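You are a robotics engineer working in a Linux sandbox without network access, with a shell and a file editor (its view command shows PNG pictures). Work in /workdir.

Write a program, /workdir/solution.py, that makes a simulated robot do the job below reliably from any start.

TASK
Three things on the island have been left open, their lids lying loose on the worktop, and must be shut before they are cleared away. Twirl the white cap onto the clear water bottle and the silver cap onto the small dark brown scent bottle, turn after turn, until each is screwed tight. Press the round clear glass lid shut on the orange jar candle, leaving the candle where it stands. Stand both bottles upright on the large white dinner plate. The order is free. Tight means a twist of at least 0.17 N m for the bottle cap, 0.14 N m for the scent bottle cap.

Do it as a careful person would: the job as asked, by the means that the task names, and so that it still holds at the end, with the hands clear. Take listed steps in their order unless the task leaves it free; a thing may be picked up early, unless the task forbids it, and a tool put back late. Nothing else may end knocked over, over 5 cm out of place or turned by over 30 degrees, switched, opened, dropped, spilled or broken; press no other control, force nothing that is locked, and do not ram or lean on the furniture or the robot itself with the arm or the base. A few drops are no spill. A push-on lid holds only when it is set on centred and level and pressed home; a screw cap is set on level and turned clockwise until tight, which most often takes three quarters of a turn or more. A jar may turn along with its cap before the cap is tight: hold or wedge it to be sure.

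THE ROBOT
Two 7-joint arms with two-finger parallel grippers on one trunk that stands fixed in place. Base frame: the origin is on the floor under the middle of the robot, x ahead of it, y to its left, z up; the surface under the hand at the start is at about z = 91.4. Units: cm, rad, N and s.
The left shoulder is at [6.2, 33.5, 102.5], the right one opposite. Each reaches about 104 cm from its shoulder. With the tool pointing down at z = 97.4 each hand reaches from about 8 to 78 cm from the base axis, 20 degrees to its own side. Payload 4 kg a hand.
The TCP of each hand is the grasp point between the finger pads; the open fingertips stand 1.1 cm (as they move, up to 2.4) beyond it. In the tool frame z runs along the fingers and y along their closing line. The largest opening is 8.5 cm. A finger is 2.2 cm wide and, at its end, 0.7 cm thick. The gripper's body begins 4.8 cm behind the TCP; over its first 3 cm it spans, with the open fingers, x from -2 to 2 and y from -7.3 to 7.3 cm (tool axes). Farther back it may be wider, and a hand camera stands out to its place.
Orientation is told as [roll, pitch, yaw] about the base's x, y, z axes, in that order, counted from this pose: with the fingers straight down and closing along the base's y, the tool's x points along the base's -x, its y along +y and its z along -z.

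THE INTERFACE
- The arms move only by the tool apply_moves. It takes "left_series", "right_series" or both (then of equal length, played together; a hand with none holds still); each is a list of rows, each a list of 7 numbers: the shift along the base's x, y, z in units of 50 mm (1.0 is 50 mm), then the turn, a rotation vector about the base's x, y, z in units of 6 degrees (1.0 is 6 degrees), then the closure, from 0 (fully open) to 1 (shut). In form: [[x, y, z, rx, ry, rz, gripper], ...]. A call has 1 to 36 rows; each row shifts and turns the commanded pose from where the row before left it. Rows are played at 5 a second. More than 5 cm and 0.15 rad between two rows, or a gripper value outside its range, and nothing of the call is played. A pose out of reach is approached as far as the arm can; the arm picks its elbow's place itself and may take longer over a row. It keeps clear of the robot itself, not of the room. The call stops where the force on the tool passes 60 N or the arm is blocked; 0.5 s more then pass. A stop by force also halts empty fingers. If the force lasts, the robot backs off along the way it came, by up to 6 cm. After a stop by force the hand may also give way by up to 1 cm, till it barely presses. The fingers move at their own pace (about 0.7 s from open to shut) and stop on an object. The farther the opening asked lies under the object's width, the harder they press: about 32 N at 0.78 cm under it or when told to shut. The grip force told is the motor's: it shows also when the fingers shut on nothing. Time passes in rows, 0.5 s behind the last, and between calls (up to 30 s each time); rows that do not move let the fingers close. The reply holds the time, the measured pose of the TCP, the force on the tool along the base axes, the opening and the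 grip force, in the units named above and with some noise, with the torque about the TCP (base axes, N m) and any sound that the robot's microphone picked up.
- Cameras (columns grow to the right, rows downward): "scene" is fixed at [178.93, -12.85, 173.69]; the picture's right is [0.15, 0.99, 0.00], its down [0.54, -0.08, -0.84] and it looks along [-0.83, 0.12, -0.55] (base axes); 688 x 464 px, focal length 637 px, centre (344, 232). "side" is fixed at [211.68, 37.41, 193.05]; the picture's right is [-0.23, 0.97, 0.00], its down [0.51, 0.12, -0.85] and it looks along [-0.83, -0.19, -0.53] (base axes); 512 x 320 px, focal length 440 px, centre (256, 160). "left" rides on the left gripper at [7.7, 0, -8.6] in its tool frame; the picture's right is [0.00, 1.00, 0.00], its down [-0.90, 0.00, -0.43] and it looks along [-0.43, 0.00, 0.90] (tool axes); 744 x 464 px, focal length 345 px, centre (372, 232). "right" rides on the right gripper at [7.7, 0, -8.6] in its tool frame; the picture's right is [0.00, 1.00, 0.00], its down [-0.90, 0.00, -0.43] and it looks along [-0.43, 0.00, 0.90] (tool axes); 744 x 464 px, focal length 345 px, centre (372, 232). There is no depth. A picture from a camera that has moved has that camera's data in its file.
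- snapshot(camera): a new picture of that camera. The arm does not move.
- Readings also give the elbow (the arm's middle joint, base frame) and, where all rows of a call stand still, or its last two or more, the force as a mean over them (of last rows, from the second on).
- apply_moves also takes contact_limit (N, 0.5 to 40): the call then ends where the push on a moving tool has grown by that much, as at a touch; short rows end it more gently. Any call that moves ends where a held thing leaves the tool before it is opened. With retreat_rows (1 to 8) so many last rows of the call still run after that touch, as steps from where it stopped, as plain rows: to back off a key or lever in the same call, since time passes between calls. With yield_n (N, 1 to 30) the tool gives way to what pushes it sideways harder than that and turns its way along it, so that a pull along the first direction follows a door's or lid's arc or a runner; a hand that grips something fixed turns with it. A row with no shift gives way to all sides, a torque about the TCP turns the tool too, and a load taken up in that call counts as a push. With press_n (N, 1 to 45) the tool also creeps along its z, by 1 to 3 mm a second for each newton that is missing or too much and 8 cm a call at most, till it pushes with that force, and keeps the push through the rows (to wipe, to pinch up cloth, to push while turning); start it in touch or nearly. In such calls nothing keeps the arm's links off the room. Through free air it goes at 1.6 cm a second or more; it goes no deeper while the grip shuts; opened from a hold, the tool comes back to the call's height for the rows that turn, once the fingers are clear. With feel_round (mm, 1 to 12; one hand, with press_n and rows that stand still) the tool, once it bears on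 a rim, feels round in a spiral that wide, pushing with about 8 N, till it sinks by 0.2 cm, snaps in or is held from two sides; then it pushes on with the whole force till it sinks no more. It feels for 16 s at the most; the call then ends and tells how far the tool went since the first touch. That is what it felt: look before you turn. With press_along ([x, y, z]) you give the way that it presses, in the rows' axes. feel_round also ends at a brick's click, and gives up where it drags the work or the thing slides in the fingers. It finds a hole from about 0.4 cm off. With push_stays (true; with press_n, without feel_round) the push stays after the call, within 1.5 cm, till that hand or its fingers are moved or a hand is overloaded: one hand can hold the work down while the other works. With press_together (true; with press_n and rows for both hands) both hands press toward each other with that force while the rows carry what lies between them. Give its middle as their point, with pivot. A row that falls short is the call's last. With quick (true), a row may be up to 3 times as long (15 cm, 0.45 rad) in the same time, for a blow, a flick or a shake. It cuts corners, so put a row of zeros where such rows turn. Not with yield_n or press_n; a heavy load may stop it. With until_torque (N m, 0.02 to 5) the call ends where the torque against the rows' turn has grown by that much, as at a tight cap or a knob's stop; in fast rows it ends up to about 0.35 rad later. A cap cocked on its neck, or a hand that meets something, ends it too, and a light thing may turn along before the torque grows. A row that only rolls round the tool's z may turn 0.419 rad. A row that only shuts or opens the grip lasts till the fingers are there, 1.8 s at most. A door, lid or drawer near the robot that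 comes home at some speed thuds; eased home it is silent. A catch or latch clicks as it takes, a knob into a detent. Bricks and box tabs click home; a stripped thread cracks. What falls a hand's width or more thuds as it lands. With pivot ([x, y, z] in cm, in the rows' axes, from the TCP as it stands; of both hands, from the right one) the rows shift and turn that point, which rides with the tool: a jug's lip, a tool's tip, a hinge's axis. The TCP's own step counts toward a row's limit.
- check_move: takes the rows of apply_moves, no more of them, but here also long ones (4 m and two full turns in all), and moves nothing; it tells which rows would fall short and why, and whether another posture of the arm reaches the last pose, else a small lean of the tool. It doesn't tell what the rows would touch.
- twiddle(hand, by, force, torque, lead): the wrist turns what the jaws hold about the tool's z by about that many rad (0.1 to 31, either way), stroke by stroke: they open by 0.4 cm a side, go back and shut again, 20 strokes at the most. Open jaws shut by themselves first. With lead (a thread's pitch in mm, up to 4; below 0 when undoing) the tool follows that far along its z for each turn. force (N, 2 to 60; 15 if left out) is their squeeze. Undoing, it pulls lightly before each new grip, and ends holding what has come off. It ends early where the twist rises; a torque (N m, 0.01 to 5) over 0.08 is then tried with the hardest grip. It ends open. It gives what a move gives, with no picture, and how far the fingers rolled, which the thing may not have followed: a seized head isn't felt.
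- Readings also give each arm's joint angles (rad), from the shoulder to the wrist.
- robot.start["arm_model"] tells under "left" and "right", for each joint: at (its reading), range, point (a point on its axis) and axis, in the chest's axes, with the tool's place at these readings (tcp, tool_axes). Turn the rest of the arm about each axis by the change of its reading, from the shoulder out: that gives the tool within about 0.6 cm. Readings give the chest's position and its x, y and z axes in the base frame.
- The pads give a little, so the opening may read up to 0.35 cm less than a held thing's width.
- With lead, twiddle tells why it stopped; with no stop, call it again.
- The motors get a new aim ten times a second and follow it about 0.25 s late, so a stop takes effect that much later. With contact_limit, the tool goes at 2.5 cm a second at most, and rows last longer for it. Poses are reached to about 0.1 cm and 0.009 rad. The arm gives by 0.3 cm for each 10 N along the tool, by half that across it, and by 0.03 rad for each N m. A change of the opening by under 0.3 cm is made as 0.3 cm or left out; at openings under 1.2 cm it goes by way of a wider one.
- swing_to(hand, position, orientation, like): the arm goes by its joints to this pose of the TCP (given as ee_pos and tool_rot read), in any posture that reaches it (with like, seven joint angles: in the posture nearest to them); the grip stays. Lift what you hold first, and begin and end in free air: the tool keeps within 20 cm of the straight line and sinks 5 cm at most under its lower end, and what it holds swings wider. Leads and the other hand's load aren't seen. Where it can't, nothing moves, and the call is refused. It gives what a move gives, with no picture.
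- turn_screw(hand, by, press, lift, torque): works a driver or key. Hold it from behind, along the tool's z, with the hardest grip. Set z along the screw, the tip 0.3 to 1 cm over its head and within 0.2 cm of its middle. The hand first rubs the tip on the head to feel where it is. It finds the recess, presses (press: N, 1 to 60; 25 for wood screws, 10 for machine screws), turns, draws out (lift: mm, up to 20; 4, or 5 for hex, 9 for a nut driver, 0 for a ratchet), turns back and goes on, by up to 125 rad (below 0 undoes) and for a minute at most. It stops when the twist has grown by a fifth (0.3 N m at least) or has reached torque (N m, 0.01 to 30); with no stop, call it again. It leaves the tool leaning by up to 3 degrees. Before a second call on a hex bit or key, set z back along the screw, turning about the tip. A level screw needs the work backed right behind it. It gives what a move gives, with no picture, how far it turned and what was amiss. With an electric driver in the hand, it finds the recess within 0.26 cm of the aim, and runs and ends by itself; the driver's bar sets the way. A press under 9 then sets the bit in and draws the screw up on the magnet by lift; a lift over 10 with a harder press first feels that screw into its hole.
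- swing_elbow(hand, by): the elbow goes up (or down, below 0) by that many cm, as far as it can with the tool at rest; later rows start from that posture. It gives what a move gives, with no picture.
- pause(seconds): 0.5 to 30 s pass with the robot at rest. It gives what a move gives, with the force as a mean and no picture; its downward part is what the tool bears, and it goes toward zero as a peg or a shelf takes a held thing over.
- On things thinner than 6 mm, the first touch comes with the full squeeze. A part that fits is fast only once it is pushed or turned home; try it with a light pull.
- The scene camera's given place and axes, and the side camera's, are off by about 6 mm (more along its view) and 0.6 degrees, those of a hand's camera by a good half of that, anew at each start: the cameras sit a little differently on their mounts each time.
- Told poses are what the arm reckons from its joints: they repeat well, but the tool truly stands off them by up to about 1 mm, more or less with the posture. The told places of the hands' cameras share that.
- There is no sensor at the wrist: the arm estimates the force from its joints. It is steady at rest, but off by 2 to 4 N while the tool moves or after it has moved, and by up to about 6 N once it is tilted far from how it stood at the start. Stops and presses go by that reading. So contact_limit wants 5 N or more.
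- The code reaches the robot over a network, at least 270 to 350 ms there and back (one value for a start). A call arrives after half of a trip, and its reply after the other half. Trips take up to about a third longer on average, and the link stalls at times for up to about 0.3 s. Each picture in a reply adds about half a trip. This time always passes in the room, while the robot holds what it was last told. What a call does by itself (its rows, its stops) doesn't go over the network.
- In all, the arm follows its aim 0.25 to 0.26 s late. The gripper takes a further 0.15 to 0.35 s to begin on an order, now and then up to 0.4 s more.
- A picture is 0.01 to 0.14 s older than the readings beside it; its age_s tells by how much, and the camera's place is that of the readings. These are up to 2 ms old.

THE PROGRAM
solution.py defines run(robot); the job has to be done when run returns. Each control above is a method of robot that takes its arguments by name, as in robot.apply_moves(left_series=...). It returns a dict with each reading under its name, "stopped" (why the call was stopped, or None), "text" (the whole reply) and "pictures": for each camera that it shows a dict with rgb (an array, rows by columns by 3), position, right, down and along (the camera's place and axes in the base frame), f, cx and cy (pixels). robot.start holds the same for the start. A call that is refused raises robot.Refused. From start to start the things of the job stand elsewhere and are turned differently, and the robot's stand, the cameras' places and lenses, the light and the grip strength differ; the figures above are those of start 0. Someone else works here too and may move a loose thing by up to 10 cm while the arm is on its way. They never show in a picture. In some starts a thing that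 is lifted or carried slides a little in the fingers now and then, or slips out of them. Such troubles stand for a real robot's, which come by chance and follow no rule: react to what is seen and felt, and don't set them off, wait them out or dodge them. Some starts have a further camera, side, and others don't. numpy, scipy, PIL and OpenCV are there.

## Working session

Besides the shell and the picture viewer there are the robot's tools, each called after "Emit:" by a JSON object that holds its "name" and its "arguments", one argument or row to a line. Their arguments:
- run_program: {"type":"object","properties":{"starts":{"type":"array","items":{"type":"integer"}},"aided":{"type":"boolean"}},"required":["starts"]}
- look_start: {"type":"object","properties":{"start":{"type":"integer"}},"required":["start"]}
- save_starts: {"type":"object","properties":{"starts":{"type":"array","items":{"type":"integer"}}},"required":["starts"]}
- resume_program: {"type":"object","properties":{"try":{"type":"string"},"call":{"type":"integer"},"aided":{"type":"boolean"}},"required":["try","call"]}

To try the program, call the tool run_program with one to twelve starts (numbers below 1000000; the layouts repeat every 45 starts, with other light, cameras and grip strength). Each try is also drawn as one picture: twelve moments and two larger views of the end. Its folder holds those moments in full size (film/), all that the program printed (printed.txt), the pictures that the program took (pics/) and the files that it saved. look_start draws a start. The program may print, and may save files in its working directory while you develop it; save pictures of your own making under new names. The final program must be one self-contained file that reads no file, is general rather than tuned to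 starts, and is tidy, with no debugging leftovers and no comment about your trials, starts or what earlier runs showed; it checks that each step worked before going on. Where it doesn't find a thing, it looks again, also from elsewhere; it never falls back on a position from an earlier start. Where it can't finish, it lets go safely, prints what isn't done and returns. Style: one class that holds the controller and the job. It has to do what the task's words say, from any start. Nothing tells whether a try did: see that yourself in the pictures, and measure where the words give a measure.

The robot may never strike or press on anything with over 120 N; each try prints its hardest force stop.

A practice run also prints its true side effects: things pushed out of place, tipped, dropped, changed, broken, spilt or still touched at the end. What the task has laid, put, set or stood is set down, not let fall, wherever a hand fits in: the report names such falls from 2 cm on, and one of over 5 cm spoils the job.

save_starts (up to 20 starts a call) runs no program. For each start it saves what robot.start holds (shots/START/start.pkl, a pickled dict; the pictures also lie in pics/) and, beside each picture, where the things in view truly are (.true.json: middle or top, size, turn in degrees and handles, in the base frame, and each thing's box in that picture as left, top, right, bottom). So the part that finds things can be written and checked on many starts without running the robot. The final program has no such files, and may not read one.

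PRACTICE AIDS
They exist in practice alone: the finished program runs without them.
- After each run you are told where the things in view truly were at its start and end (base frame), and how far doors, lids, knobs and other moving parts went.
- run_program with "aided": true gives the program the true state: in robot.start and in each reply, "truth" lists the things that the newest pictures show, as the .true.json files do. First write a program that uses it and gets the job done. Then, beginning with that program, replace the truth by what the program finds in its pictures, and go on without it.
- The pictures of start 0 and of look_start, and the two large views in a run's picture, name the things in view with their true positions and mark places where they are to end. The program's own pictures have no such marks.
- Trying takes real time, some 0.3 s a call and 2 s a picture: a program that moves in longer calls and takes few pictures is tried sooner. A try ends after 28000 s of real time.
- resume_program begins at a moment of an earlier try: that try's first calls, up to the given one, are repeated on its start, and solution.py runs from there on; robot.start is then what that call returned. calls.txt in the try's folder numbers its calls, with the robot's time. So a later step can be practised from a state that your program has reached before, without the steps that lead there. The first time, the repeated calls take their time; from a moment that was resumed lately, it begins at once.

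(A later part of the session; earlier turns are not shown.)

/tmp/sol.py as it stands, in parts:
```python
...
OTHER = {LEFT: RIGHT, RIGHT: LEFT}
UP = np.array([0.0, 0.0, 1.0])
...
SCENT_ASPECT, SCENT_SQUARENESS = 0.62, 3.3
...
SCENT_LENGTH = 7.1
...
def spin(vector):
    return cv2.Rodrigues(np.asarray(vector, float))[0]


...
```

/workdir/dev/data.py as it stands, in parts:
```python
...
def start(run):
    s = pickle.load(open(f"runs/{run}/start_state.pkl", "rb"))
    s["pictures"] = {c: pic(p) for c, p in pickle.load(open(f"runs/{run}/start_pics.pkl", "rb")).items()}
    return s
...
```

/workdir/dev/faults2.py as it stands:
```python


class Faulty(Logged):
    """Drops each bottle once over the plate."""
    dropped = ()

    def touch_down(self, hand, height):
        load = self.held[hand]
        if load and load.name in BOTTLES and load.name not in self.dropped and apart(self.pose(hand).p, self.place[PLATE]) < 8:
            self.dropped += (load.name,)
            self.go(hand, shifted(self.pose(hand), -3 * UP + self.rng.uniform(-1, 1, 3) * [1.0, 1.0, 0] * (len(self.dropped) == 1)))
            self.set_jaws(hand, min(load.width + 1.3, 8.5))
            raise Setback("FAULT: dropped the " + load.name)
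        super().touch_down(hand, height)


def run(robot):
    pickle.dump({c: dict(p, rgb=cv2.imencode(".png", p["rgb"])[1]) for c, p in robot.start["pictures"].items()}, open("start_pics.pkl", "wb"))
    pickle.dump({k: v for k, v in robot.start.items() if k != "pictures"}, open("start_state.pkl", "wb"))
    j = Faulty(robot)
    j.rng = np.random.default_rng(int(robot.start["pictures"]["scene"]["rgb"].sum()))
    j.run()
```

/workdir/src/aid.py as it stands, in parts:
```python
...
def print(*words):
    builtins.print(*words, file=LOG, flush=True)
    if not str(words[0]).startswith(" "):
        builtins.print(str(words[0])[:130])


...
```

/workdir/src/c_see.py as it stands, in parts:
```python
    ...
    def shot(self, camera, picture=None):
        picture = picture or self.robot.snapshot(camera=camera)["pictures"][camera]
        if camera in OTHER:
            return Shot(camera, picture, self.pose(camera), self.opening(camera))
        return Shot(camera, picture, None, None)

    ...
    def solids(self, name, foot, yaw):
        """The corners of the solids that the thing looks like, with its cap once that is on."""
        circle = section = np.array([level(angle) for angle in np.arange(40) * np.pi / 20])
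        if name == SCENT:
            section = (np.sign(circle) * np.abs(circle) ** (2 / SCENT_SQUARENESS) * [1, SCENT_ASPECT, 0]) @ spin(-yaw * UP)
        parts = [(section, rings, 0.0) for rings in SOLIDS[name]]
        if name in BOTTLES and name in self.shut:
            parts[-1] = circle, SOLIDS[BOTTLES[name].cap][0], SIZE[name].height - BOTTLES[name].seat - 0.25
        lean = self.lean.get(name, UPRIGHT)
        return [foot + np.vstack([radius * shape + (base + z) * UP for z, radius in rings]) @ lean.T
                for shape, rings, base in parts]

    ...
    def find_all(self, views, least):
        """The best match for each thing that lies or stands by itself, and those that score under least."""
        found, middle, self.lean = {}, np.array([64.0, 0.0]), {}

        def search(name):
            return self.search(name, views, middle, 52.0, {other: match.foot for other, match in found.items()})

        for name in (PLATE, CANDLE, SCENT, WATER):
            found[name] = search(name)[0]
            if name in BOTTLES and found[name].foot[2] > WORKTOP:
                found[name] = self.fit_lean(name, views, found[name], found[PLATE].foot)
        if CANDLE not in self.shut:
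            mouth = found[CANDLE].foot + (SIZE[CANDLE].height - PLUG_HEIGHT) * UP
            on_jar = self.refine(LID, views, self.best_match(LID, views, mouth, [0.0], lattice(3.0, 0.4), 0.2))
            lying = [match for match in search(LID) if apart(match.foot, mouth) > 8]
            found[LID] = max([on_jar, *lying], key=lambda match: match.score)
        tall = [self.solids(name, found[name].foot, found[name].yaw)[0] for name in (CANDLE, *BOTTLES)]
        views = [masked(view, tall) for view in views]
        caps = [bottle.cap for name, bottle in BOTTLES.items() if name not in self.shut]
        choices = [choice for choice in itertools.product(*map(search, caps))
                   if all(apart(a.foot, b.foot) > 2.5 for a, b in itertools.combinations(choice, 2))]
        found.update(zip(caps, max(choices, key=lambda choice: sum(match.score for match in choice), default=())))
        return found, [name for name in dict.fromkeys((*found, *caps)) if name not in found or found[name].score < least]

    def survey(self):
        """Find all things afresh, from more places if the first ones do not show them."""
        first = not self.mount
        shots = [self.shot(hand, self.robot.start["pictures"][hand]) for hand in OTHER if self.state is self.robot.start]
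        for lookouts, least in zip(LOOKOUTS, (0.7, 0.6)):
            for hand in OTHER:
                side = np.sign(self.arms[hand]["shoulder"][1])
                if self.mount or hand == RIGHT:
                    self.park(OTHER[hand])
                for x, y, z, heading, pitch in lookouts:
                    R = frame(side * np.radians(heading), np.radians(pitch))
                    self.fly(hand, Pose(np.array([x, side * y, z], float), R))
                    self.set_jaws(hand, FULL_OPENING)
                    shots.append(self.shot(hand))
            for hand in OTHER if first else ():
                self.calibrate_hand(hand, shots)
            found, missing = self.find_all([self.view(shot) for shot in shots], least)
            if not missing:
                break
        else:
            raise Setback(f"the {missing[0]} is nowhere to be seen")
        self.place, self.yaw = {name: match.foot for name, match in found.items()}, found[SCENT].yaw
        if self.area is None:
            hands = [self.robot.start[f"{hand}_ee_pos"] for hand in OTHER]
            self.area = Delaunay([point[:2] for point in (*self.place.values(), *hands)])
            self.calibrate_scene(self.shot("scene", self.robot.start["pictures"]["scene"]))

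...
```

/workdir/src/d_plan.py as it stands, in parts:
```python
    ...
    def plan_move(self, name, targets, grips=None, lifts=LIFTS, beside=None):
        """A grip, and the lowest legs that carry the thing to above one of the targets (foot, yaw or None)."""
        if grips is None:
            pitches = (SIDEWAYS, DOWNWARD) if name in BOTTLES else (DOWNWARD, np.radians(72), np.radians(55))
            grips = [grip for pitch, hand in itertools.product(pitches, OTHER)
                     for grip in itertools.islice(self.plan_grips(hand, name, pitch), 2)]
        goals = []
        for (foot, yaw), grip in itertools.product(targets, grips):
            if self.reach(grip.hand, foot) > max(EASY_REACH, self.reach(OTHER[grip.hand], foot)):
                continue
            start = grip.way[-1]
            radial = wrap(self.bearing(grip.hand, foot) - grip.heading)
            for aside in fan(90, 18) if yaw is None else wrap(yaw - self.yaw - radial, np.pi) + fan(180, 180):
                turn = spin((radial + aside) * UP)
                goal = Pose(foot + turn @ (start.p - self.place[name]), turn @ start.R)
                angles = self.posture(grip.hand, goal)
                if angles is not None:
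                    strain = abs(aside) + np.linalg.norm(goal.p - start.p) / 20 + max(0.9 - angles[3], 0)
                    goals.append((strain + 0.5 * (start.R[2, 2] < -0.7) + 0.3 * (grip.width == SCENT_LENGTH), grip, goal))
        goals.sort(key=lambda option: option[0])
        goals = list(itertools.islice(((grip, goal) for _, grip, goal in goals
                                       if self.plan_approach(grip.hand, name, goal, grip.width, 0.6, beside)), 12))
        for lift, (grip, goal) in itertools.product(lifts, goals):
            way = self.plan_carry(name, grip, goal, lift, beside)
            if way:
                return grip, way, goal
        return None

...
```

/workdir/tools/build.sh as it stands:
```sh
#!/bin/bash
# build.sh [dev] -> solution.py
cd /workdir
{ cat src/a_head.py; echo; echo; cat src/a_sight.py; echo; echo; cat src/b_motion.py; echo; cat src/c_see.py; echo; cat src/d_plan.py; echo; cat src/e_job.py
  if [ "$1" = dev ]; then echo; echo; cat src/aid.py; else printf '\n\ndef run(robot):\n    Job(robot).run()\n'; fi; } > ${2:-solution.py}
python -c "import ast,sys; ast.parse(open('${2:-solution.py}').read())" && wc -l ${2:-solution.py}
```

```bash
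cd /workdir && python - <<'E'
p='src/c_see.py'; s=open(p).read()
s=s.replace('''            section = (np.sign(circle) * np.abs(circle) ** (2 / SCENT_SQUARENESS) * [1, SCENT_ASPECT, 0]) @ spin(-yaw * UP)
''','''            squared_off = np.sign(circle) * np.abs(circle) ** (2 / SCENT_SQUARENESS)
            section = (squared_off * [1, SCENT_ASPECT, 0]) @ spin(-yaw * UP)
''')
s=s.replace('''        return found, [name for name in dict.fromkeys((*found, *caps)) if name not in found or found[name].score < least]
''','''        sought = dict.fromkeys((*found, *caps))
        return found, [name for name in sought if name not in found or found[name].score < least]
''')
s=s.replace('''        first = not self.mount
        shots = [self.shot(hand, self.robot.start["pictures"][hand]) for hand in OTHER if self.state is self.robot.start]
''','''        first, start = not self.mount, self.robot.start
        shots = [self.shot(hand, start["pictures"][hand]) for hand in OTHER if self.state is start]
''')
s=s.replace('''            hands = [self.robot.start[f"{hand}_ee_pos"] for hand in OTHER]''','''            hands = [start[f"{hand}_ee_pos"] for hand in OTHER]''')
s=s.replace('''self.shot("scene", self.robot.start["pictures"]["scene"])''','''self.shot("scene", start["pictures"]["scene"])''')
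open(p,'w').write(s)
p='src/d_plan.py'; s=open(p).read()
s=s.replace('''                    goals.append((strain + 0.5 * (start.R[2, 2] < -0.7) + 0.3 * (grip.width == SCENT_LENGTH), grip, goal))
''','''                    awkward = 0.5 * (start.R[2, 2] < -0.7) + 0.3 * (grip.width == SCENT_LENGTH)
                    goals.append((strain + awkward, grip, goal))
''')
open(p,'w').write(s)
E
tools/build.sh "" /tmp/sol.py; awk 'length>120{print FILENAME":"FNR": "length}' /tmp/sol.py; tools/build.sh dev && cat dev/faults2.py >> solution.py
```

```text
1388 /tmp/sol.py
1481 solution.py
```

Emit:
{"name": "run_program", "arguments": {
  "starts": [151],
  "aided": true
}}

```text
start 151: the program ran to its end; ended at 495 s after 198 calls; force stops 0; side effects: none; picture: runs/032_start151/film.png
truly, at the start (base frame, cm): room scent bottle middle [37.8, 3.8, 97.6], turned 169.0 degrees; jar candle middle [66.3, -7.1, 97.1], turned -117.0 degrees; dinner plate middle [55.6, 27.0, 92.6], turned 10.0 degrees; water bottle middle [49.4, -34.0, 100.5], turned -77.0 degrees; bottle cap middle [27.4, -25.0, 92.0], turned -90.0 degrees; scent bottle cap middle [27.4, 15.0, 92.2], turned -90.0 degrees
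truly, at the end (base frame, cm): room scent bottle middle [51.6, 26.1, 98.2], turned 131.0 degrees; jar candle middle [66.3, -7.1, 97.1], turned -117.0 degrees; dinner plate middle [55.6, 27.0, 92.6], turned 10.0 degrees; water bottle middle [59.6, 25.7, 101.2], turned -35.0 degrees; candle lid middle [66.3, -7.1, 102.8], turned -89.0 degrees; bottle cap middle [59.6, 25.7, 110.0], turned 20.0 degrees
truly, parts that move: spray button slides from 0 (shut) to 3 (open) mm: -0 at the start, -0 to -0 on the way, -0 at the end; spray head slides from 0 (shut) to 70 (open) mm: -0 at the start, -0 to -0 on the way, -0 at the end
Setback: FAULT: dropped the water bottle.
Setback: FAULT: dropped the scent bottle.
The job is done.
```

```bash
cd /workdir && tools/build.sh && cp solution.py /workdir/dev/final_v1.py
```

```text
1388 solution.py
```

Emit:
{"name": "run_program", "arguments": {
  "starts": [161,162,163,164,165,166,167,168,169,170,171,172]
}}

```text
start 161: the program ran to its end; ended at 427 s after 161 calls; force stops 0; side effects: none; picture: runs/033_start161/film.png
truly, at the start (base frame, cm): room scent bottle middle [56.7, 8.3, 97.6], turned -100.0 degrees; jar candle middle [83.3, -13.2, 97.1], turned -61.0 degrees; dinner plate middle [91.0, 13.7, 92.6], turned 145.0 degrees; water bottle middle [44.1, -3.2, 100.5], turned 96.0 degrees; scent bottle cap middle [47.0, 5.4, 92.2], turned -90.0 degrees; bottle cap middle [47.0, -34.6, 92.0], turned -90.0 degrees
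truly, at the end (base frame, cm): room scent bottle middle [87.1, 13.8, 98.2], turned 126.0 degrees; jar candle middle [83.3, -13.2, 97.1], turned -61.0 degrees; dinner plate middle [91.0, 13.7, 92.6], turned 145.0 degrees; water bottle middle [94.5, 11.8, 101.2], turned 160.0 degrees; candle lid middle [83.3, -13.2, 102.8], turned -78.0 degrees; bottle cap middle [94.5, 11.8, 110.0], turned 114.0 degrees; scent bottle cap middle [87.1, 13.8, 103.9], turned 88.0 degrees
truly, parts that move: spray button slides from 0 (shut) to 3 (open) mm: -0 at the start, -0 to -0 on the way, -0 at the end; spray head slides from 0 (shut) to 70 (open) mm: -0 at the start, -0 to -0 on the way, -0 at the end
The job is done.

start 162: the program ran to its end; ended at 527 s after 219 calls; force stops 0; side effects: none; picture: runs/033_start162/film.png
truly, at the start (base frame, cm): room scent bottle middle [70.9, -8.9, 97.6], turned -29.0 degrees; jar candle middle [93.6, -6.7, 97.1], turned 144.0 degrees; dinner plate middle [74.7, 17.3, 92.6], turned -175.0 degrees; water bottle middle [58.0, -13.8, 100.5], turned -161.0 degrees; scent bottle cap middle [55.7, 10.0, 92.2], turned -90.0 degrees; bottle cap middle [55.7, -30.0, 92.0], turned -90.0 degrees
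truly, at the end (base frame, cm): room scent bottle middle [71.3, 17.2, 98.2], turned -15.0 degrees; jar candle middle [93.6, -6.7, 97.1], turned 144.0 degrees; dinner plate middle [74.7, 17.3, 92.6], turned -175.0 degrees; water bottle middle [78.7, 15.2, 101.2], turned -142.0 degrees; bottle cap middle [78.7, 15.2, 110.0], turned 41.0 degrees; candle lid middle [93.6, -6.7, 102.7], turned -76.0 degrees; scent bottle cap middle [71.3, 17.2, 103.9], turned -25.0 degrees
truly, parts that move: spray button slides from 0 (shut) to 3 (open) mm: -0 at the start, -0 to -0 on the way, -0 at the end; spray head slides from 0 (shut) to 70 (open) mm: -0 at the start, -0 to -0 on the way, -0 at the end
Setback: the scent bottle has slid too far down in the fingers.
The job is done.

start 163: the program ran to its end; ended at 457 s after 186 calls; force stops 0; side effects: none; picture: runs/033_start163/film.png
truly, at the start (base frame, cm): room scent bottle middle [41.0, -12.2, 97.6], turned 4.0 degrees; jar candle middle [86.0, -16.1, 97.1], turned 40.0 degrees; dinner plate middle [80.8, 14.2, 92.6], turned -87.0 degrees; water bottle middle [59.2, -9.5, 100.5], turned -97.0 degrees; scent bottle cap middle [41.7, 10.0, 92.2], turned -90.0 degrees; bottle cap middle [41.7, -30.0, 92.0], turned -90.0 degrees
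truly, at the end (base frame, cm): room scent bottle middle [77.2, 14.6, 98.2], turned -62.0 degrees; jar candle middle [86.0, -16.1, 97.1], turned 40.0 degrees; dinner plate middle [80.8, 14.2, 92.6], turned -87.0 degrees; water bottle middle [83.6, 12.6, 101.2], turned -47.0 degrees; candle lid middle [86.0, -16.1, 102.7], turned -81.0 degrees; bottle cap middle [83.6, 12.6, 110.0], turned 74.0 degrees; scent bottle cap middle [77.2, 14.6, 103.9], turned -82.0 degrees
truly, parts that move: spray button slides from 0 (shut) to 3 (open) mm: -0 at the start, -0 to -0 on the way, -0 at the end
Setback: the right hand did not arrive: stopped in row 4 (right hand): the held thing left the tool; the commanded pose is now the measured one.
The job is done.

start 164: the program ran to its end; ended at 543 s after 234 calls; force stops 0; side effects: none; picture: runs/033_start164/film.png
truly, at the start (base frame, cm): room scent bottle middle [46.2, 26.0, 97.6], turned 44.0 degrees; jar candle middle [74.6, -9.9, 97.1], turned 174.0 degrees; dinner plate middle [89.7, 21.2, 92.6], turned 131.0 degrees; water bottle middle [55.0, -29.1, 100.5], turned -169.0 degrees; scent bottle cap middle [47.0, 19.2, 92.2], turned -90.0 degrees; bottle cap middle [47.0, -20.8, 92.0], turned -90.0 degrees
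truly, at the end (base frame, cm): room scent bottle middle [85.7, 21.0, 98.2], turned 172.0 degrees; jar candle middle [74.6, -9.9, 97.1], turned 174.0 degrees; dinner plate middle [89.7, 21.2, 92.6], turned 131.0 degrees; water bottle middle [93.9, 19.5, 101.2], turned -116.0 degrees; candle lid middle [74.6, -9.9, 102.8], turned -78.0 degrees
truly, parts that move: spray button slides from 0 (shut) to 3 (open) mm: -0 at the start, -0 to -0 on the way, -0 at the end; spray head slides from 0 (shut) to 70 (open) mm: -0 at the start, -0 to -0 on the way, -0 at the end
The job is done.

start 165: the program ran to its end; ended at 453 s after 174 calls; force stops 0; side effects: none; picture: runs/033_start165/film.png
truly, at the start (base frame, cm): room scent bottle middle [48.9, 22.9, 97.6], turned 105.0 degrees; jar candle middle [95.5, -5.6, 97.1], turned -18.0 degrees; dinner plate middle [92.0, 20.1, 92.6], turned -105.0 degrees; water bottle middle [31.4, -18.3, 100.5], turned 83.0 degrees; scent bottle cap middle [47.4, 15.0, 92.2], turned -90.0 degrees; bottle cap middle [47.4, -25.0, 92.0], turned -90.0 degrees
truly, at the end (base frame, cm): room scent bottle middle [88.4, 19.9, 98.2], turned -9.0 degrees; jar candle middle [95.5, -5.6, 97.1], turned -18.0 degrees; dinner plate middle [92.0, 20.1, 92.6], turned -105.0 degrees; water bottle middle [96.2, 18.3, 101.2], turned 165.0 degrees; candle lid middle [95.5, -5.6, 102.7], turned -81.0 degrees
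truly, parts that move: spray head slides from 0 (shut) to 70 (open) mm: -0 at the start, -0 to -0 on the way, -0 at the end; spray button slides from 0 (shut) to 3 (open) mm: -0 at the start, -0 to -0 on the way, -0 at the end
The job is done.

start 166: the program ran to its end; ended at 438 s after 174 calls; force stops 0; side effects: none; picture: runs/033_start166/film.png
truly, at the start (base frame, cm): room scent bottle middle [36.0, 6.8, 97.6], turned 177.0 degrees; jar candle middle [73.4, 0.8, 97.1], turned 64.0 degrees; dinner plate middle [71.8, 28.0, 92.6], turned 174.0 degrees; water bottle middle [40.7, -29.7, 100.5], turned -87.0 degrees; scent bottle cap middle [47.0, 9.4, 92.2], turned -90.0 degrees; bottle cap middle [47.0, -30.6, 92.0], turned -90.0 degrees
truly, at the end (base frame, cm): room scent bottle middle [68.2, 27.9, 98.2], turned 117.0 degrees; jar candle middle [73.4, 0.8, 97.1], turned 64.0 degrees; dinner plate middle [71.8, 28.0, 92.6], turned 174.0 degrees; water bottle middle [76.3, 26.2, 101.2], turned 2.0 degrees; candle lid middle [73.4, 0.8, 102.7], turned -71.0 degrees; bottle cap middle [76.3, 26.2, 110.0], turned -180.0 degrees
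truly, parts that move: spray head slides from 0 (shut) to 70 (open) mm: -0 at the start, -0 to -0 on the way, -0 at the end; spray button slides from 0 (shut) to 3 (open) mm: -0 at the start, -0 to -0 on the way, -0 at the end
The job is done.

start 167: the program ran to its end; ended at 469 s after 185 calls; force stops 0; side effects: none; picture: runs/033_start167/film.png
truly, at the start (base frame, cm): room scent bottle middle [46.0, -2.7, 97.6], turned -70.0 degrees; jar candle middle [99.1, -11.0, 97.1], turned -155.0 degrees; dinner plate middle [99.5, 17.1, 92.6], turned -83.0 degrees; water bottle middle [43.4, -14.6, 100.5], turned -10.0 degrees; scent bottle cap middle [50.8, 10.0, 92.2], turned -90.0 degrees; bottle cap middle [50.8, -30.0, 92.0], turned -90.0 degrees
truly, at the end (base frame, cm): room scent bottle middle [95.6, 17.0, 98.2], turned -11.0 degrees; jar candle middle [99.1, -11.0, 97.1], turned -155.0 degrees; dinner plate middle [99.5, 17.1, 92.6], turned -83.0 degrees; water bottle middle [103.2, 15.0, 101.2], turned 24.0 degrees; candle lid middle [99.1, -11.0, 102.8], turned -80.0 degrees
truly, parts that move: spray head slides from 0 (shut) to 70 (open) mm: -0 at the start, -0 to -0 on the way, -0 at the end; spray button slides from 0 (shut) to 3 (open) mm: -0 at the start, -0 to -0 on the way, -0 at the end
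The job is done.

start 168: the program ran to its end; ended at 393 s after 162 calls; force stops 0; side effects: none; picture: runs/033_start168/film.png
truly, at the start (base frame, cm): room scent bottle middle [39.6, -19.6, 97.6], turned -95.0 degrees; jar candle middle [91.9, -20.4, 97.1], turned 115.0 degrees; dinner plate middle [72.0, 15.0, 92.6], turned -141.0 degrees; water bottle middle [48.6, -10.9, 100.5], turned -118.0 degrees; scent bottle cap middle [47.0, 8.4, 92.2], turned -90.0 degrees; bottle cap middle [47.0, -31.6, 92.0], turned -90.0 degrees
truly, at the end (base frame, cm): room scent bottle middle [68.5, 15.1, 98.2], turned -16.0 degrees; jar candle middle [91.9, -20.4, 97.1], turned 115.0 degrees; dinner plate middle [72.0, 15.0, 92.6], turned -141.0 degrees; water bottle middle [75.7, 12.7, 101.2], turned -93.0 degrees; bottle cap middle [75.7, 12.7, 110.0], turned 50.0 degrees; candle lid middle [91.9, -20.4, 102.7], turned -89.0 degrees; scent bottle cap middle [68.5, 15.1, 103.9], turned 18.0 degrees
truly, parts that move: spray button slides from 0 (shut) to 3 (open) mm: -0 at the start, -0 to -0 on the way, -0 at the end; spray head slides from 0 (shut) to 70 (open) mm: -0 at the start, -0 to -0 on the way, -0 at the end
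The job is done.

start 169: the program ran to its end; ended at 474 s after 187 calls; force stops 0; side effects: none; picture: runs/033_start169/film.png
truly, at the start (base frame, cm): room scent bottle middle [32.0, -6.3, 97.6], turned 87.0 degrees; jar candle middle [69.3, 1.6, 97.1], turned -2.0 degrees; dinner plate middle [49.2, 32.1, 92.6], turned -87.0 degrees; water bottle middle [44.6, -27.5, 100.5], turned 77.0 degrees; bottle cap middle [26.3, -20.0, 92.0], turned -90.0 degrees; scent bottle cap middle [26.3, 20.0, 92.2], turned -90.0 degrees
truly, at the end (base frame, cm): room scent bottle middle [45.4, 31.5, 98.2], turned 39.0 degrees; jar candle middle [69.3, 1.6, 97.1], turned -2.0 degrees; dinner plate middle [49.2, 32.1, 92.6], turned -87.0 degrees; water bottle middle [53.2, 30.5, 101.2], turned -171.0 degrees; candle lid middle [69.3, 1.6, 102.7], turned -126.0 degrees; scent bottle cap middle [45.4, 31.5, 103.9], turned -71.0 degrees; paper towel middle [93.7, -35.7, 107.1], its own corners [[100.0, -35.9, 93.9], [86.5, -33.8, 93.3], [95.5, -44.1, 116.3], [99.8, -35.8, 121.4]], 20% lying open; bottle cap middle [53.2, 30.5, 110.0], turned 88.0 degrees
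truly, parts that move: spray button slides from 0 (shut) to 3 (open) mm: -0 at the start, -0 to -0 on the way, -0 at the end; spray head slides from 0 (shut) to 70 (open) mm: -0 at the start, -0 to -0 on the way, -0 at the end; tap spout turns from 0 (shut) to 90 (open) degrees: -31.3 at the start, -31.3 to -31.3 on the way, -31.3 at the end
Setback: the right hand did not arrive: stopped in row 9 (right hand): the held thing left the tool; the commanded pose is now the measured one.
The job is done.

start 170: the program ran to its end; ended at 419 s after 162 calls; force stops 0; side effects: none; picture: runs/033_start170/film.png
truly, at the start (base frame, cm): room scent bottle middle [35.9, 6.5, 97.6], turned -3.0 degrees; jar candle middle [90.6, -23.3, 97.1], turned 70.0 degrees; dinner plate middle [91.9, 20.8, 92.6], turned 125.0 degrees; water bottle middle [38.6, -30.7, 100.5], turned 173.0 degrees; scent bottle cap middle [48.2, 10.0, 92.2], turned -90.0 degrees; bottle cap middle [48.2, -30.0, 92.0], turned -90.0 degrees
truly, at the end (base frame, cm): room scent bottle middle [88.1, 20.8, 98.2], turned 87.0 degrees; jar candle middle [90.6, -23.3, 97.1], turned 70.0 degrees; dinner plate middle [91.9, 20.8, 92.6], turned 125.0 degrees; water bottle middle [95.7, 19.0, 101.2], turned -138.0 degrees; candle lid middle [90.6, -23.3, 102.7], turned -86.0 degrees
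truly, parts that move: spray head slides from 0 (shut) to 70 (open) mm: -0 at the start, -0 to -0 on the way, -0 at the end; spray button slides from 0 (shut) to 3 (open) mm: -0 at the start, -0 to -0 on the way, -0 at the end
The job is done.

start 171: the program ran to its end; ended at 438 s after 174 calls; force stops 0; side effects: none; picture: runs/033_start171/film.png
truly, at the start (base frame, cm): room scent bottle middle [57.2, 7.0, 97.6], turned -107.0 degrees; jar candle middle [84.6, -7.3, 97.1], turned 72.0 degrees; dinner plate middle [88.6, 18.2, 92.6], turned 166.0 degrees; water bottle middle [35.6, -13.1, 100.5], turned -144.0 degrees; scent bottle cap middle [39.0, 10.0, 92.2], turned -90.0 degrees; bottle cap middle [39.0, -30.0, 92.0], turned -90.0 degrees
truly, at the end (base frame, cm): room scent bottle middle [84.9, 18.2, 98.2], turned -147.0 degrees; jar candle middle [84.6, -7.3, 97.1], turned 72.0 degrees; dinner plate middle [88.6, 18.2, 92.6], turned 166.0 degrees; water bottle middle [91.9, 16.5, 101.2], turned -88.0 degrees; candle lid middle [84.6, -7.3, 102.7], turned -76.0 degrees; bottle cap middle [91.9, 16.5, 110.0], turned 74.0 degrees; scent bottle cap middle [84.9, 18.2, 103.9], turned -33.0 degrees
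truly, parts that move: spray button slides from 0 (shut) to 3 (open) mm: -0 at the start, -0 to -0 on the way, -0 at the end; spray head slides from 0 (shut) to 70 (open) mm: -0 at the start, -0 to -0 on the way, -0 at the end
Setback: the right hand did not arrive: stopped in row 6 (right hand): the held thing left the tool; the commanded pose is now the measured one.
The job is done.

start 172: the program ran to its end; ended at 502 s after 214 calls; force stops 0; side effects: none; picture: runs/033_start172/film.png
truly, at the start (base frame, cm): room scent bottle middle [64.7, 12.3, 97.6], turned -9.0 degrees; jar candle middle [94.5, -20.3, 97.1], turned -83.0 degrees; dinner plate middle [94.6, 13.2, 92.6], turned -135.0 degrees; water bottle middle [53.1, -26.2, 100.5], turned 164.0 degrees; bottle cap middle [61.1, -20.0, 92.0], turned -90.0 degrees
truly, at the end (base frame, cm): room scent bottle middle [91.1, 13.3, 98.2], turned -13.0 degrees; jar candle middle [94.5, -20.3, 97.1], turned -83.0 degrees; dinner plate middle [94.6, 13.2, 92.6], turned -135.0 degrees; water bottle middle [98.7, 11.0, 101.2], turned 176.0 degrees; candle lid middle [94.5, -20.3, 102.7], turned -95.0 degrees; paper towel middle [93.7, -35.7, 107.1], its own corners [[100.0, -35.9, 93.9], [86.5, -33.8, 93.3], [95.5, -44.1, 116.3], [99.8, -35.8, 121.4]], 20% lying open; scent bottle cap middle [91.1, 13.3, 103.9], turned -104.0 degrees; bottle cap middle [98.7, 11.0, 110.0], turned 8.0 degrees
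truly, parts that move: spray head slides from 0 (shut) to 70 (open) mm: -0 at the start, -0 to -0 on the way, -0 at the end; tap spout turns from 0 (shut) to 90 (open) degrees: -31.3 at the start, -31.3 to -31.3 on the way, -31.3 at the end; spray button slides from 0 (shut) to 3 (open) mm: -0 at the start, -0 to -0 on the way, -0 at the end
The job is done.
```

```bash
cd /workdir; ls runs/033_start164 runs/033_start164/film; head -30 runs/033_start164/calls.txt | cut -c1-220; grep -h twiddle runs/033_start16[1-4]/calls.txt | cut -c1-300; python -c "
from PIL import Image
print(Image.open('runs/033_start164/film.png').size)"
```

```text
runs/033_start164:
calls.txt
film
film.png
pics
printed.txt
solution.py

runs/033_start164/film:
00_0s.png
01_48s.png
02_77s.png
03_96s.png
04_146s.png
05_174s.png
06_228s.png
07_256s.png
08_319s.png
09_410s.png
10_479s.png
11_543s.png
1 4.9 s apply_moves
2 6.3 s swing_to
3 6.7 s snapshot
4 9.7 s apply_moves
5 10.1 s snapshot
6 15.0 s swing_to
7 20.1 s apply_moves
8 20.4 s snapshot
9 23.4 s apply_moves
10 23.8 s snapshot
11 47.6 s swing_to
12 54.9 s swing_to
13 55.3 s snapshot
14 55.8 s snapshot
15 58.3 s apply_moves
16 58.7 s snapshot
17 61.2 s apply_moves
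18 62.3 s apply_moves
19 64.1 s apply_moves
20 65.6 s apply_moves
21 69.2 s apply_moves
22 69.6 s snapshot
23 70.2 s snapshot
24 73.4 s apply_moves
25 74.9 s apply_moves
26 76.5 s apply_moves
27 76.9 s snapshot
28 79.9 s apply_moves
29 81.7 s apply_moves
30 83.5 s swing_to
41 133.2 s twiddle
94 294.0 s twiddle
63 162.2 s twiddle
118 316.0 s twiddle
78 209.0 s twiddle
116 322.7 s twiddle
51 146.4 s twiddle
139 352.9 s twiddle
(1280, 1000)
```

View /workdir/runs/033_start164/film.png

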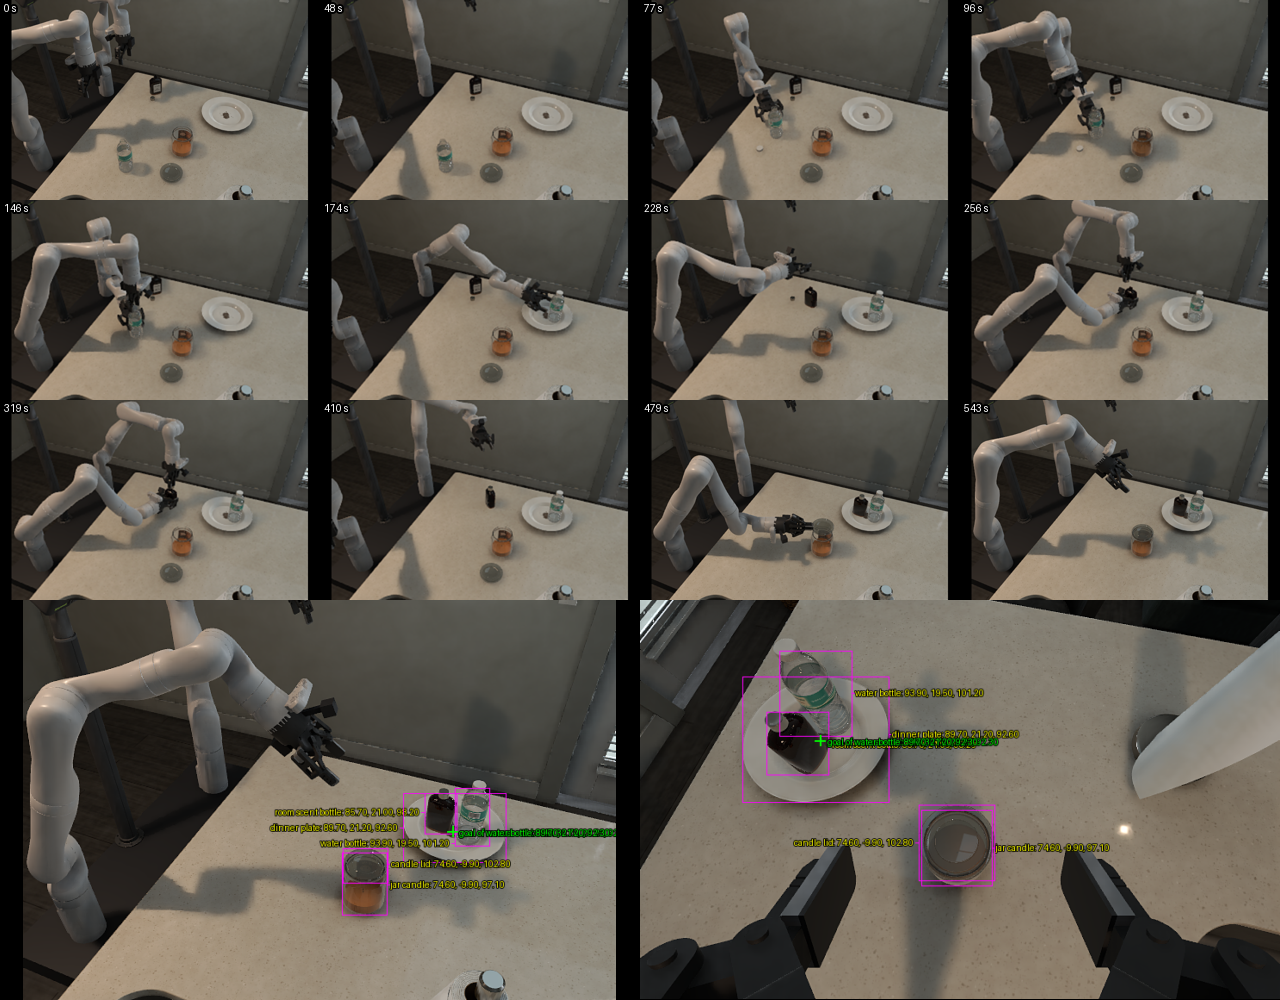

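```bash
cd /workdir && cat > tools/ends.py <<'E'
import sys,glob
from PIL import Image, ImageDraw
runs=sorted(glob.glob(f'runs/{sys.argv[1]}_*'))
W,H=480,324
out=Image.new('RGB',(W*4,H*((len(runs)+3)//4)))
for i,r in enumerate(runs):
    f=sorted(glob.glob(r+'/pics/*right*.png'))[-2]
    im=Image.open(f).convert('RGB').crop((60,0,684,420)).resize((W,H),Image.LANCZOS)
    ImageDraw.Draw(im).text((5,5),r.split('_')[-1],fill=(255,255,0))
    out.paste(im,(i%4*W,i//4*H))
out.save('view/a.png')
E
ls runs/033_start164/pics | tail -6; python - <<'E'
import glob
from PIL import Image, ImageDraw
runs=sorted(glob.glob('/workdir/runs/033_*'))
W,H=480,300
out=Image.new('RGB',(W*4,H*3))
for i,r in enumerate(runs):
    im=Image.open(r+'/film.png').convert('RGB').crop((640,600,1280,1000)).resize((W,H),Image.LANCZOS)
    ImageDraw.Draw(im).text((5,5),r.split('_')[-1],fill=(255,255,0))
    out.paste(im,(i%4*W,i//4*H))
out.save('/workdir/view/a.png')
E
```

```text
258_left.json
258_left.png
262_right.json
262_right.png
264_right.json
264_right.png
```

View /workdir/view/a.png

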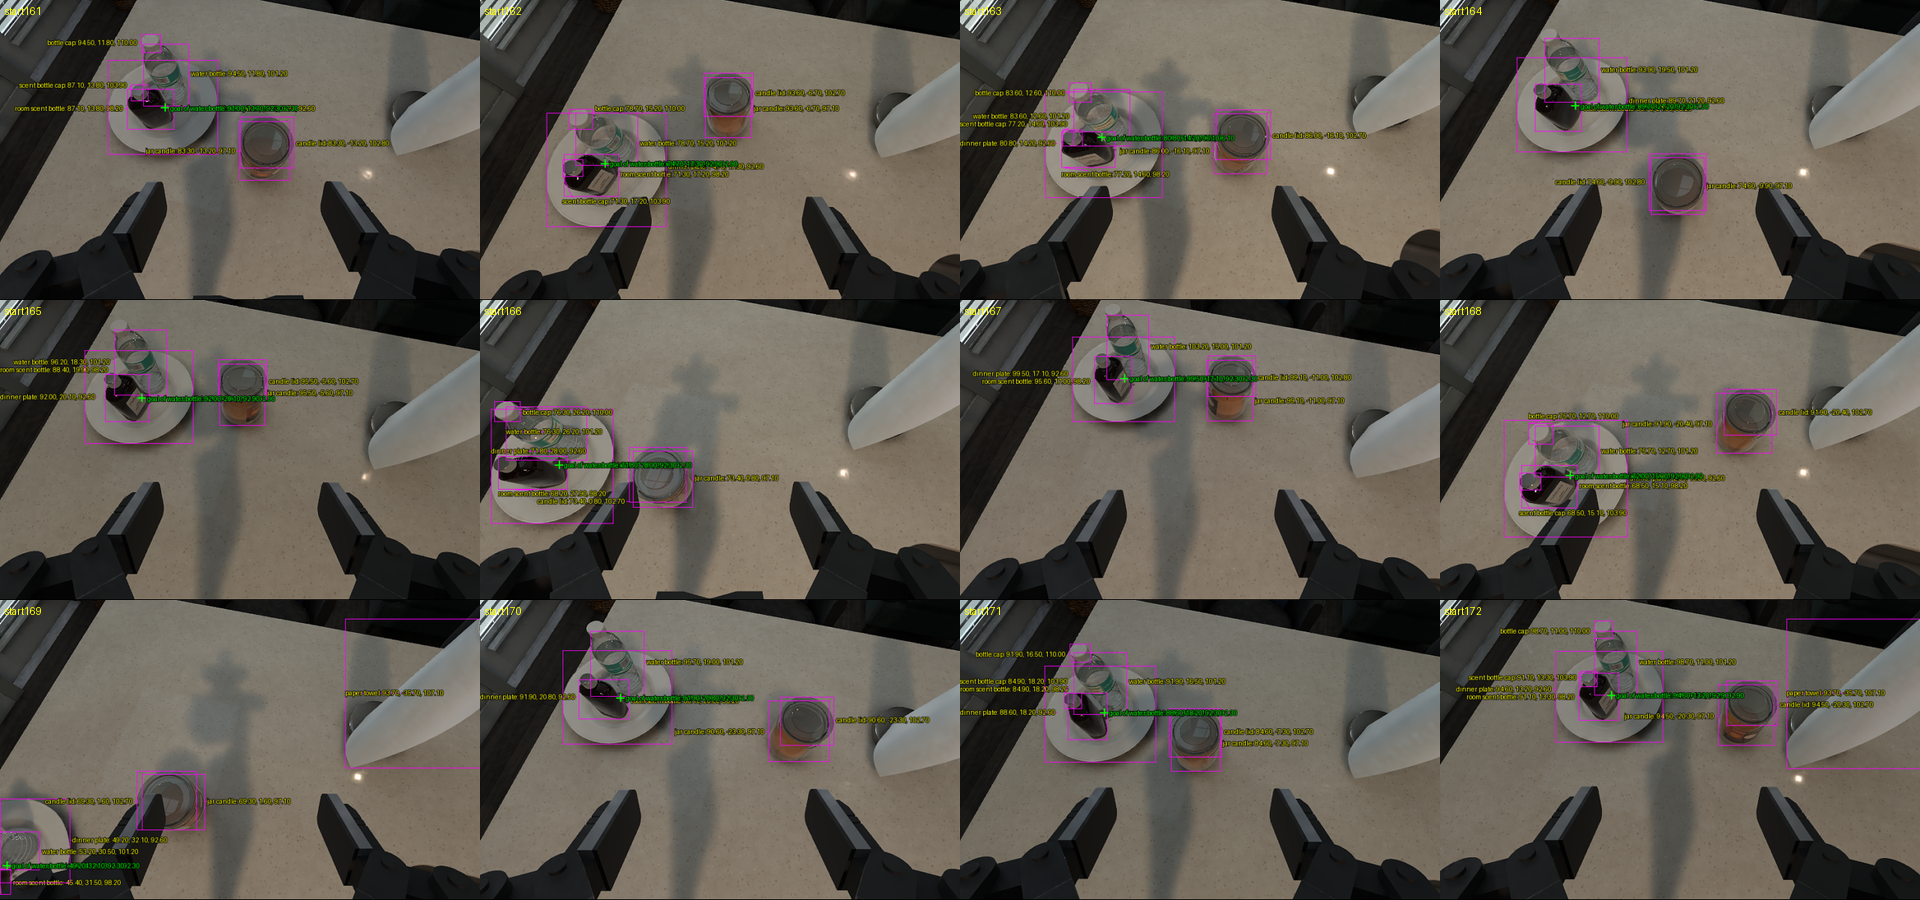

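```bash
cd /workdir && python - <<'E'
import glob
from PIL import Image, ImageDraw
runs=['163','169','171']
out=Image.new('RGB',(1280,1800))
for i,r in enumerate(runs):
    out.paste(Image.open(f'runs/033_start{r}/film.png').convert('RGB').crop((0,0,1280,600)),(0,600*i))
out.save('/workdir/view/a.png')
E
for r in 163 169 171; do echo $r; awk '{printf "%s:%s:%s ",$1,$2,substr($4,1,2)}' runs/033_start$r/calls.txt | fold -w 220 | tail -6; echo; done
```

```text
163
1:sn 97:259.7:sn 98:262.3:ap 99:262.9:sn 100:265.4:ap 101:267.1:ap 102:271.2:sw 103:272.9:ap 104:273.4:sn 105:274.0:sn 106:276.6:ap 107:276.9:sn 108:278.9:ap 109:280.0:ap 110:281.6:ap 111:285.6:ap 112:286.0:sn 113:287.9:
ap 114:289.4:ap 115:293.1:ap 116:322.7:tw 117:324.2:ap 118:325.9:ap 119:331.4:sw 120:336.2:ap 121:336.6:sn 122:337.2:sn 123:340.5:ap 124:340.9:sn 125:341.5:sn 126:346.9:ap 127:348.4:ap 128:350.7:ap 129:351.1:sn 130:353.4
:ap 131:355.7:ap 132:356.1:sn 133:357.8:ap 134:358.1:sn 135:361.6:ap 136:363.4:sw 137:365.3:ap 138:365.6:sn 139:366.3:sn 140:368.9:ap 141:369.4:sn 142:371.3:ap 143:372.3:ap 144:373.4:ap 145:374.5:ap 146:378.8:ap 147:380.
4:ap 148:383.2:ap 149:388.1:ap 150:388.5:sn 151:389.1:sn 152:389.7:sn 153:391.2:ap 154:392.3:ap 155:393.5:ap 156:396.5:ap 157:398.1:ap 158:401.1:ap 159:402.4:ap 160:404.1:ap 161:409.6:sw 162:411.6:ap 163:412.0:sn 164:412
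.7:sn 165:414.8:ap 166:415.2:sn 167:417.6:ap 168:419.1:ap 169:421.9:ap 170:424.0:ap 171:425.9:ap 172:427.5:ap 173:429.1:ap 174:430.6:ap 175:434.4:sw 176:438.4:sw 177:440.3:ap 178:440.7:sn 179:443.0:ap 180:443.4:sn 181:44
7.6:sw 182:451.8:sw 183:453.9:ap 184:454.3:sn 185:456.6:ap 186:457.1:sn 
169
p 97:284.3:sn 98:284.7:sn 99:287.8:ap 100:288.1:sn 101:288.6:sn 102:293.9:ap 103:295.5:ap 104:297.1:ap 105:297.3:sn 106:299.5:ap 107:305.6:sw 108:306.9:ap 109:307.2:sn 110:309.4:ap 111:309.7:sn 112:313.4:ap 113:314.9:ap 
114:315.2:sn 115:315.7:sn 116:318.4:ap 117:318.7:sn 118:320.4:ap 119:321.6:ap 120:325.6:ap 121:326.9:ap 122:329.8:ap 123:331.2:ap 124:333.9:ap 125:342.7:sw 126:346.5:sw 127:348.1:ap 128:348.4:sn 129:350.6:ap 130:350.8:sn
 131:355.1:sw 132:359.3:sw 133:361.2:ap 134:361.5:sn 135:364.4:ap 136:364.7:sn 137:378.4:ap 138:380.8:sw 139:381.1:sn 140:383.6:ap 141:383.9:sn 142:388.0:ap 143:390.0:ap 144:390.3:sn 145:390.7:sn 146:393.4:ap 147:393.7:s
n 148:395.5:ap 149:396.5:ap 150:400.7:ap 151:402.2:ap 152:404.8:ap 153:408.4:ap 154:408.7:sn 155:409.2:sn 156:409.9:sn 157:412.1:ap 158:414.8:ap 159:417.1:ap 160:420.1:ap 161:421.2:ap 162:422.8:ap 163:430.9:sw 164:435.0:
sw 165:435.3:sn 166:435.7:sn 167:437.9:ap 168:438.2:sn 169:440.4:ap 170:441.8:ap 171:444.3:ap 172:446.3:ap 173:447.9:ap 174:449.2:ap 175:450.6:ap 176:452.1:ap 177:455.0:ap 178:457.7:ap 179:458.0:sn 180:460.1:ap 181:460.4
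:sn 182:464.8:sw 183:468.6:sw 184:470.6:ap 185:471.0:sn 186:473.1:ap 187:473.4:sn 
171
:239.0:tw 79:240.4:ap 80:242.1:ap 81:246.4:sw 82:249.7:ap 83:250.0:sn 84:250.6:sn 85:254.4:ap 86:254.7:sn 87:255.3:sn 88:259.9:ap 89:262.4:ap 90:264.6:ap 91:264.9:sn 92:267.3:ap 93:270.2:ap 94:272.6:sw 95:274.0:ap 96:274
.3:sn 97:277.1:ap 98:277.5:sn 99:281.8:ap 100:283.6:ap 101:283.9:sn 102:284.4:sn 103:287.1:ap 104:287.4:sn 105:289.3:ap 106:290.3:ap 107:294.5:ap 108:296.2:ap 109:298.1:ap 110:299.3:ap 111:302.1:ap 112:309.2:sw 113:313.2
:sw 114:315.1:ap 115:315.4:sn 116:317.6:ap 117:317.9:sn 118:322.3:sw 119:326.6:sw 120:328.5:ap 121:328.8:sn 122:331.1:ap 123:331.4:sn 124:345.1:ap 125:345.4:sn 126:348.2:ap 127:348.6:sn 128:352.1:ap 129:354.4:sw 130:356.
2:ap 131:356.6:sn 132:357.1:sn 133:359.8:ap 134:360.1:sn 135:361.9:ap 136:363.0:ap 137:367.0:ap 138:368.6:ap 139:371.2:ap 140:376.5:ap 141:376.8:sn 142:377.4:sn 143:378.1:sn 144:379.7:ap 145:382.6:ap 146:384.1:ap 147:386
.9:ap 148:388.2:ap 149:389.8:ap 150:394.6:sw 151:396.4:ap 152:396.8:sn 153:397.3:sn 154:399.3:ap 155:399.7:sn 156:401.7:ap 157:403.2:ap 158:405.9:ap 159:407.9:ap 160:409.6:ap 161:410.8:ap 162:412.0:ap 163:413.5:ap 164:41
7.6:sw 165:421.5:sw 166:421.8:sn 167:424.0:ap 168:424.5:sn 169:428.6:sw 170:432.8:sw 171:434.8:ap 172:435.2:sn 173:437.4:ap 174:437.7:sn 
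```

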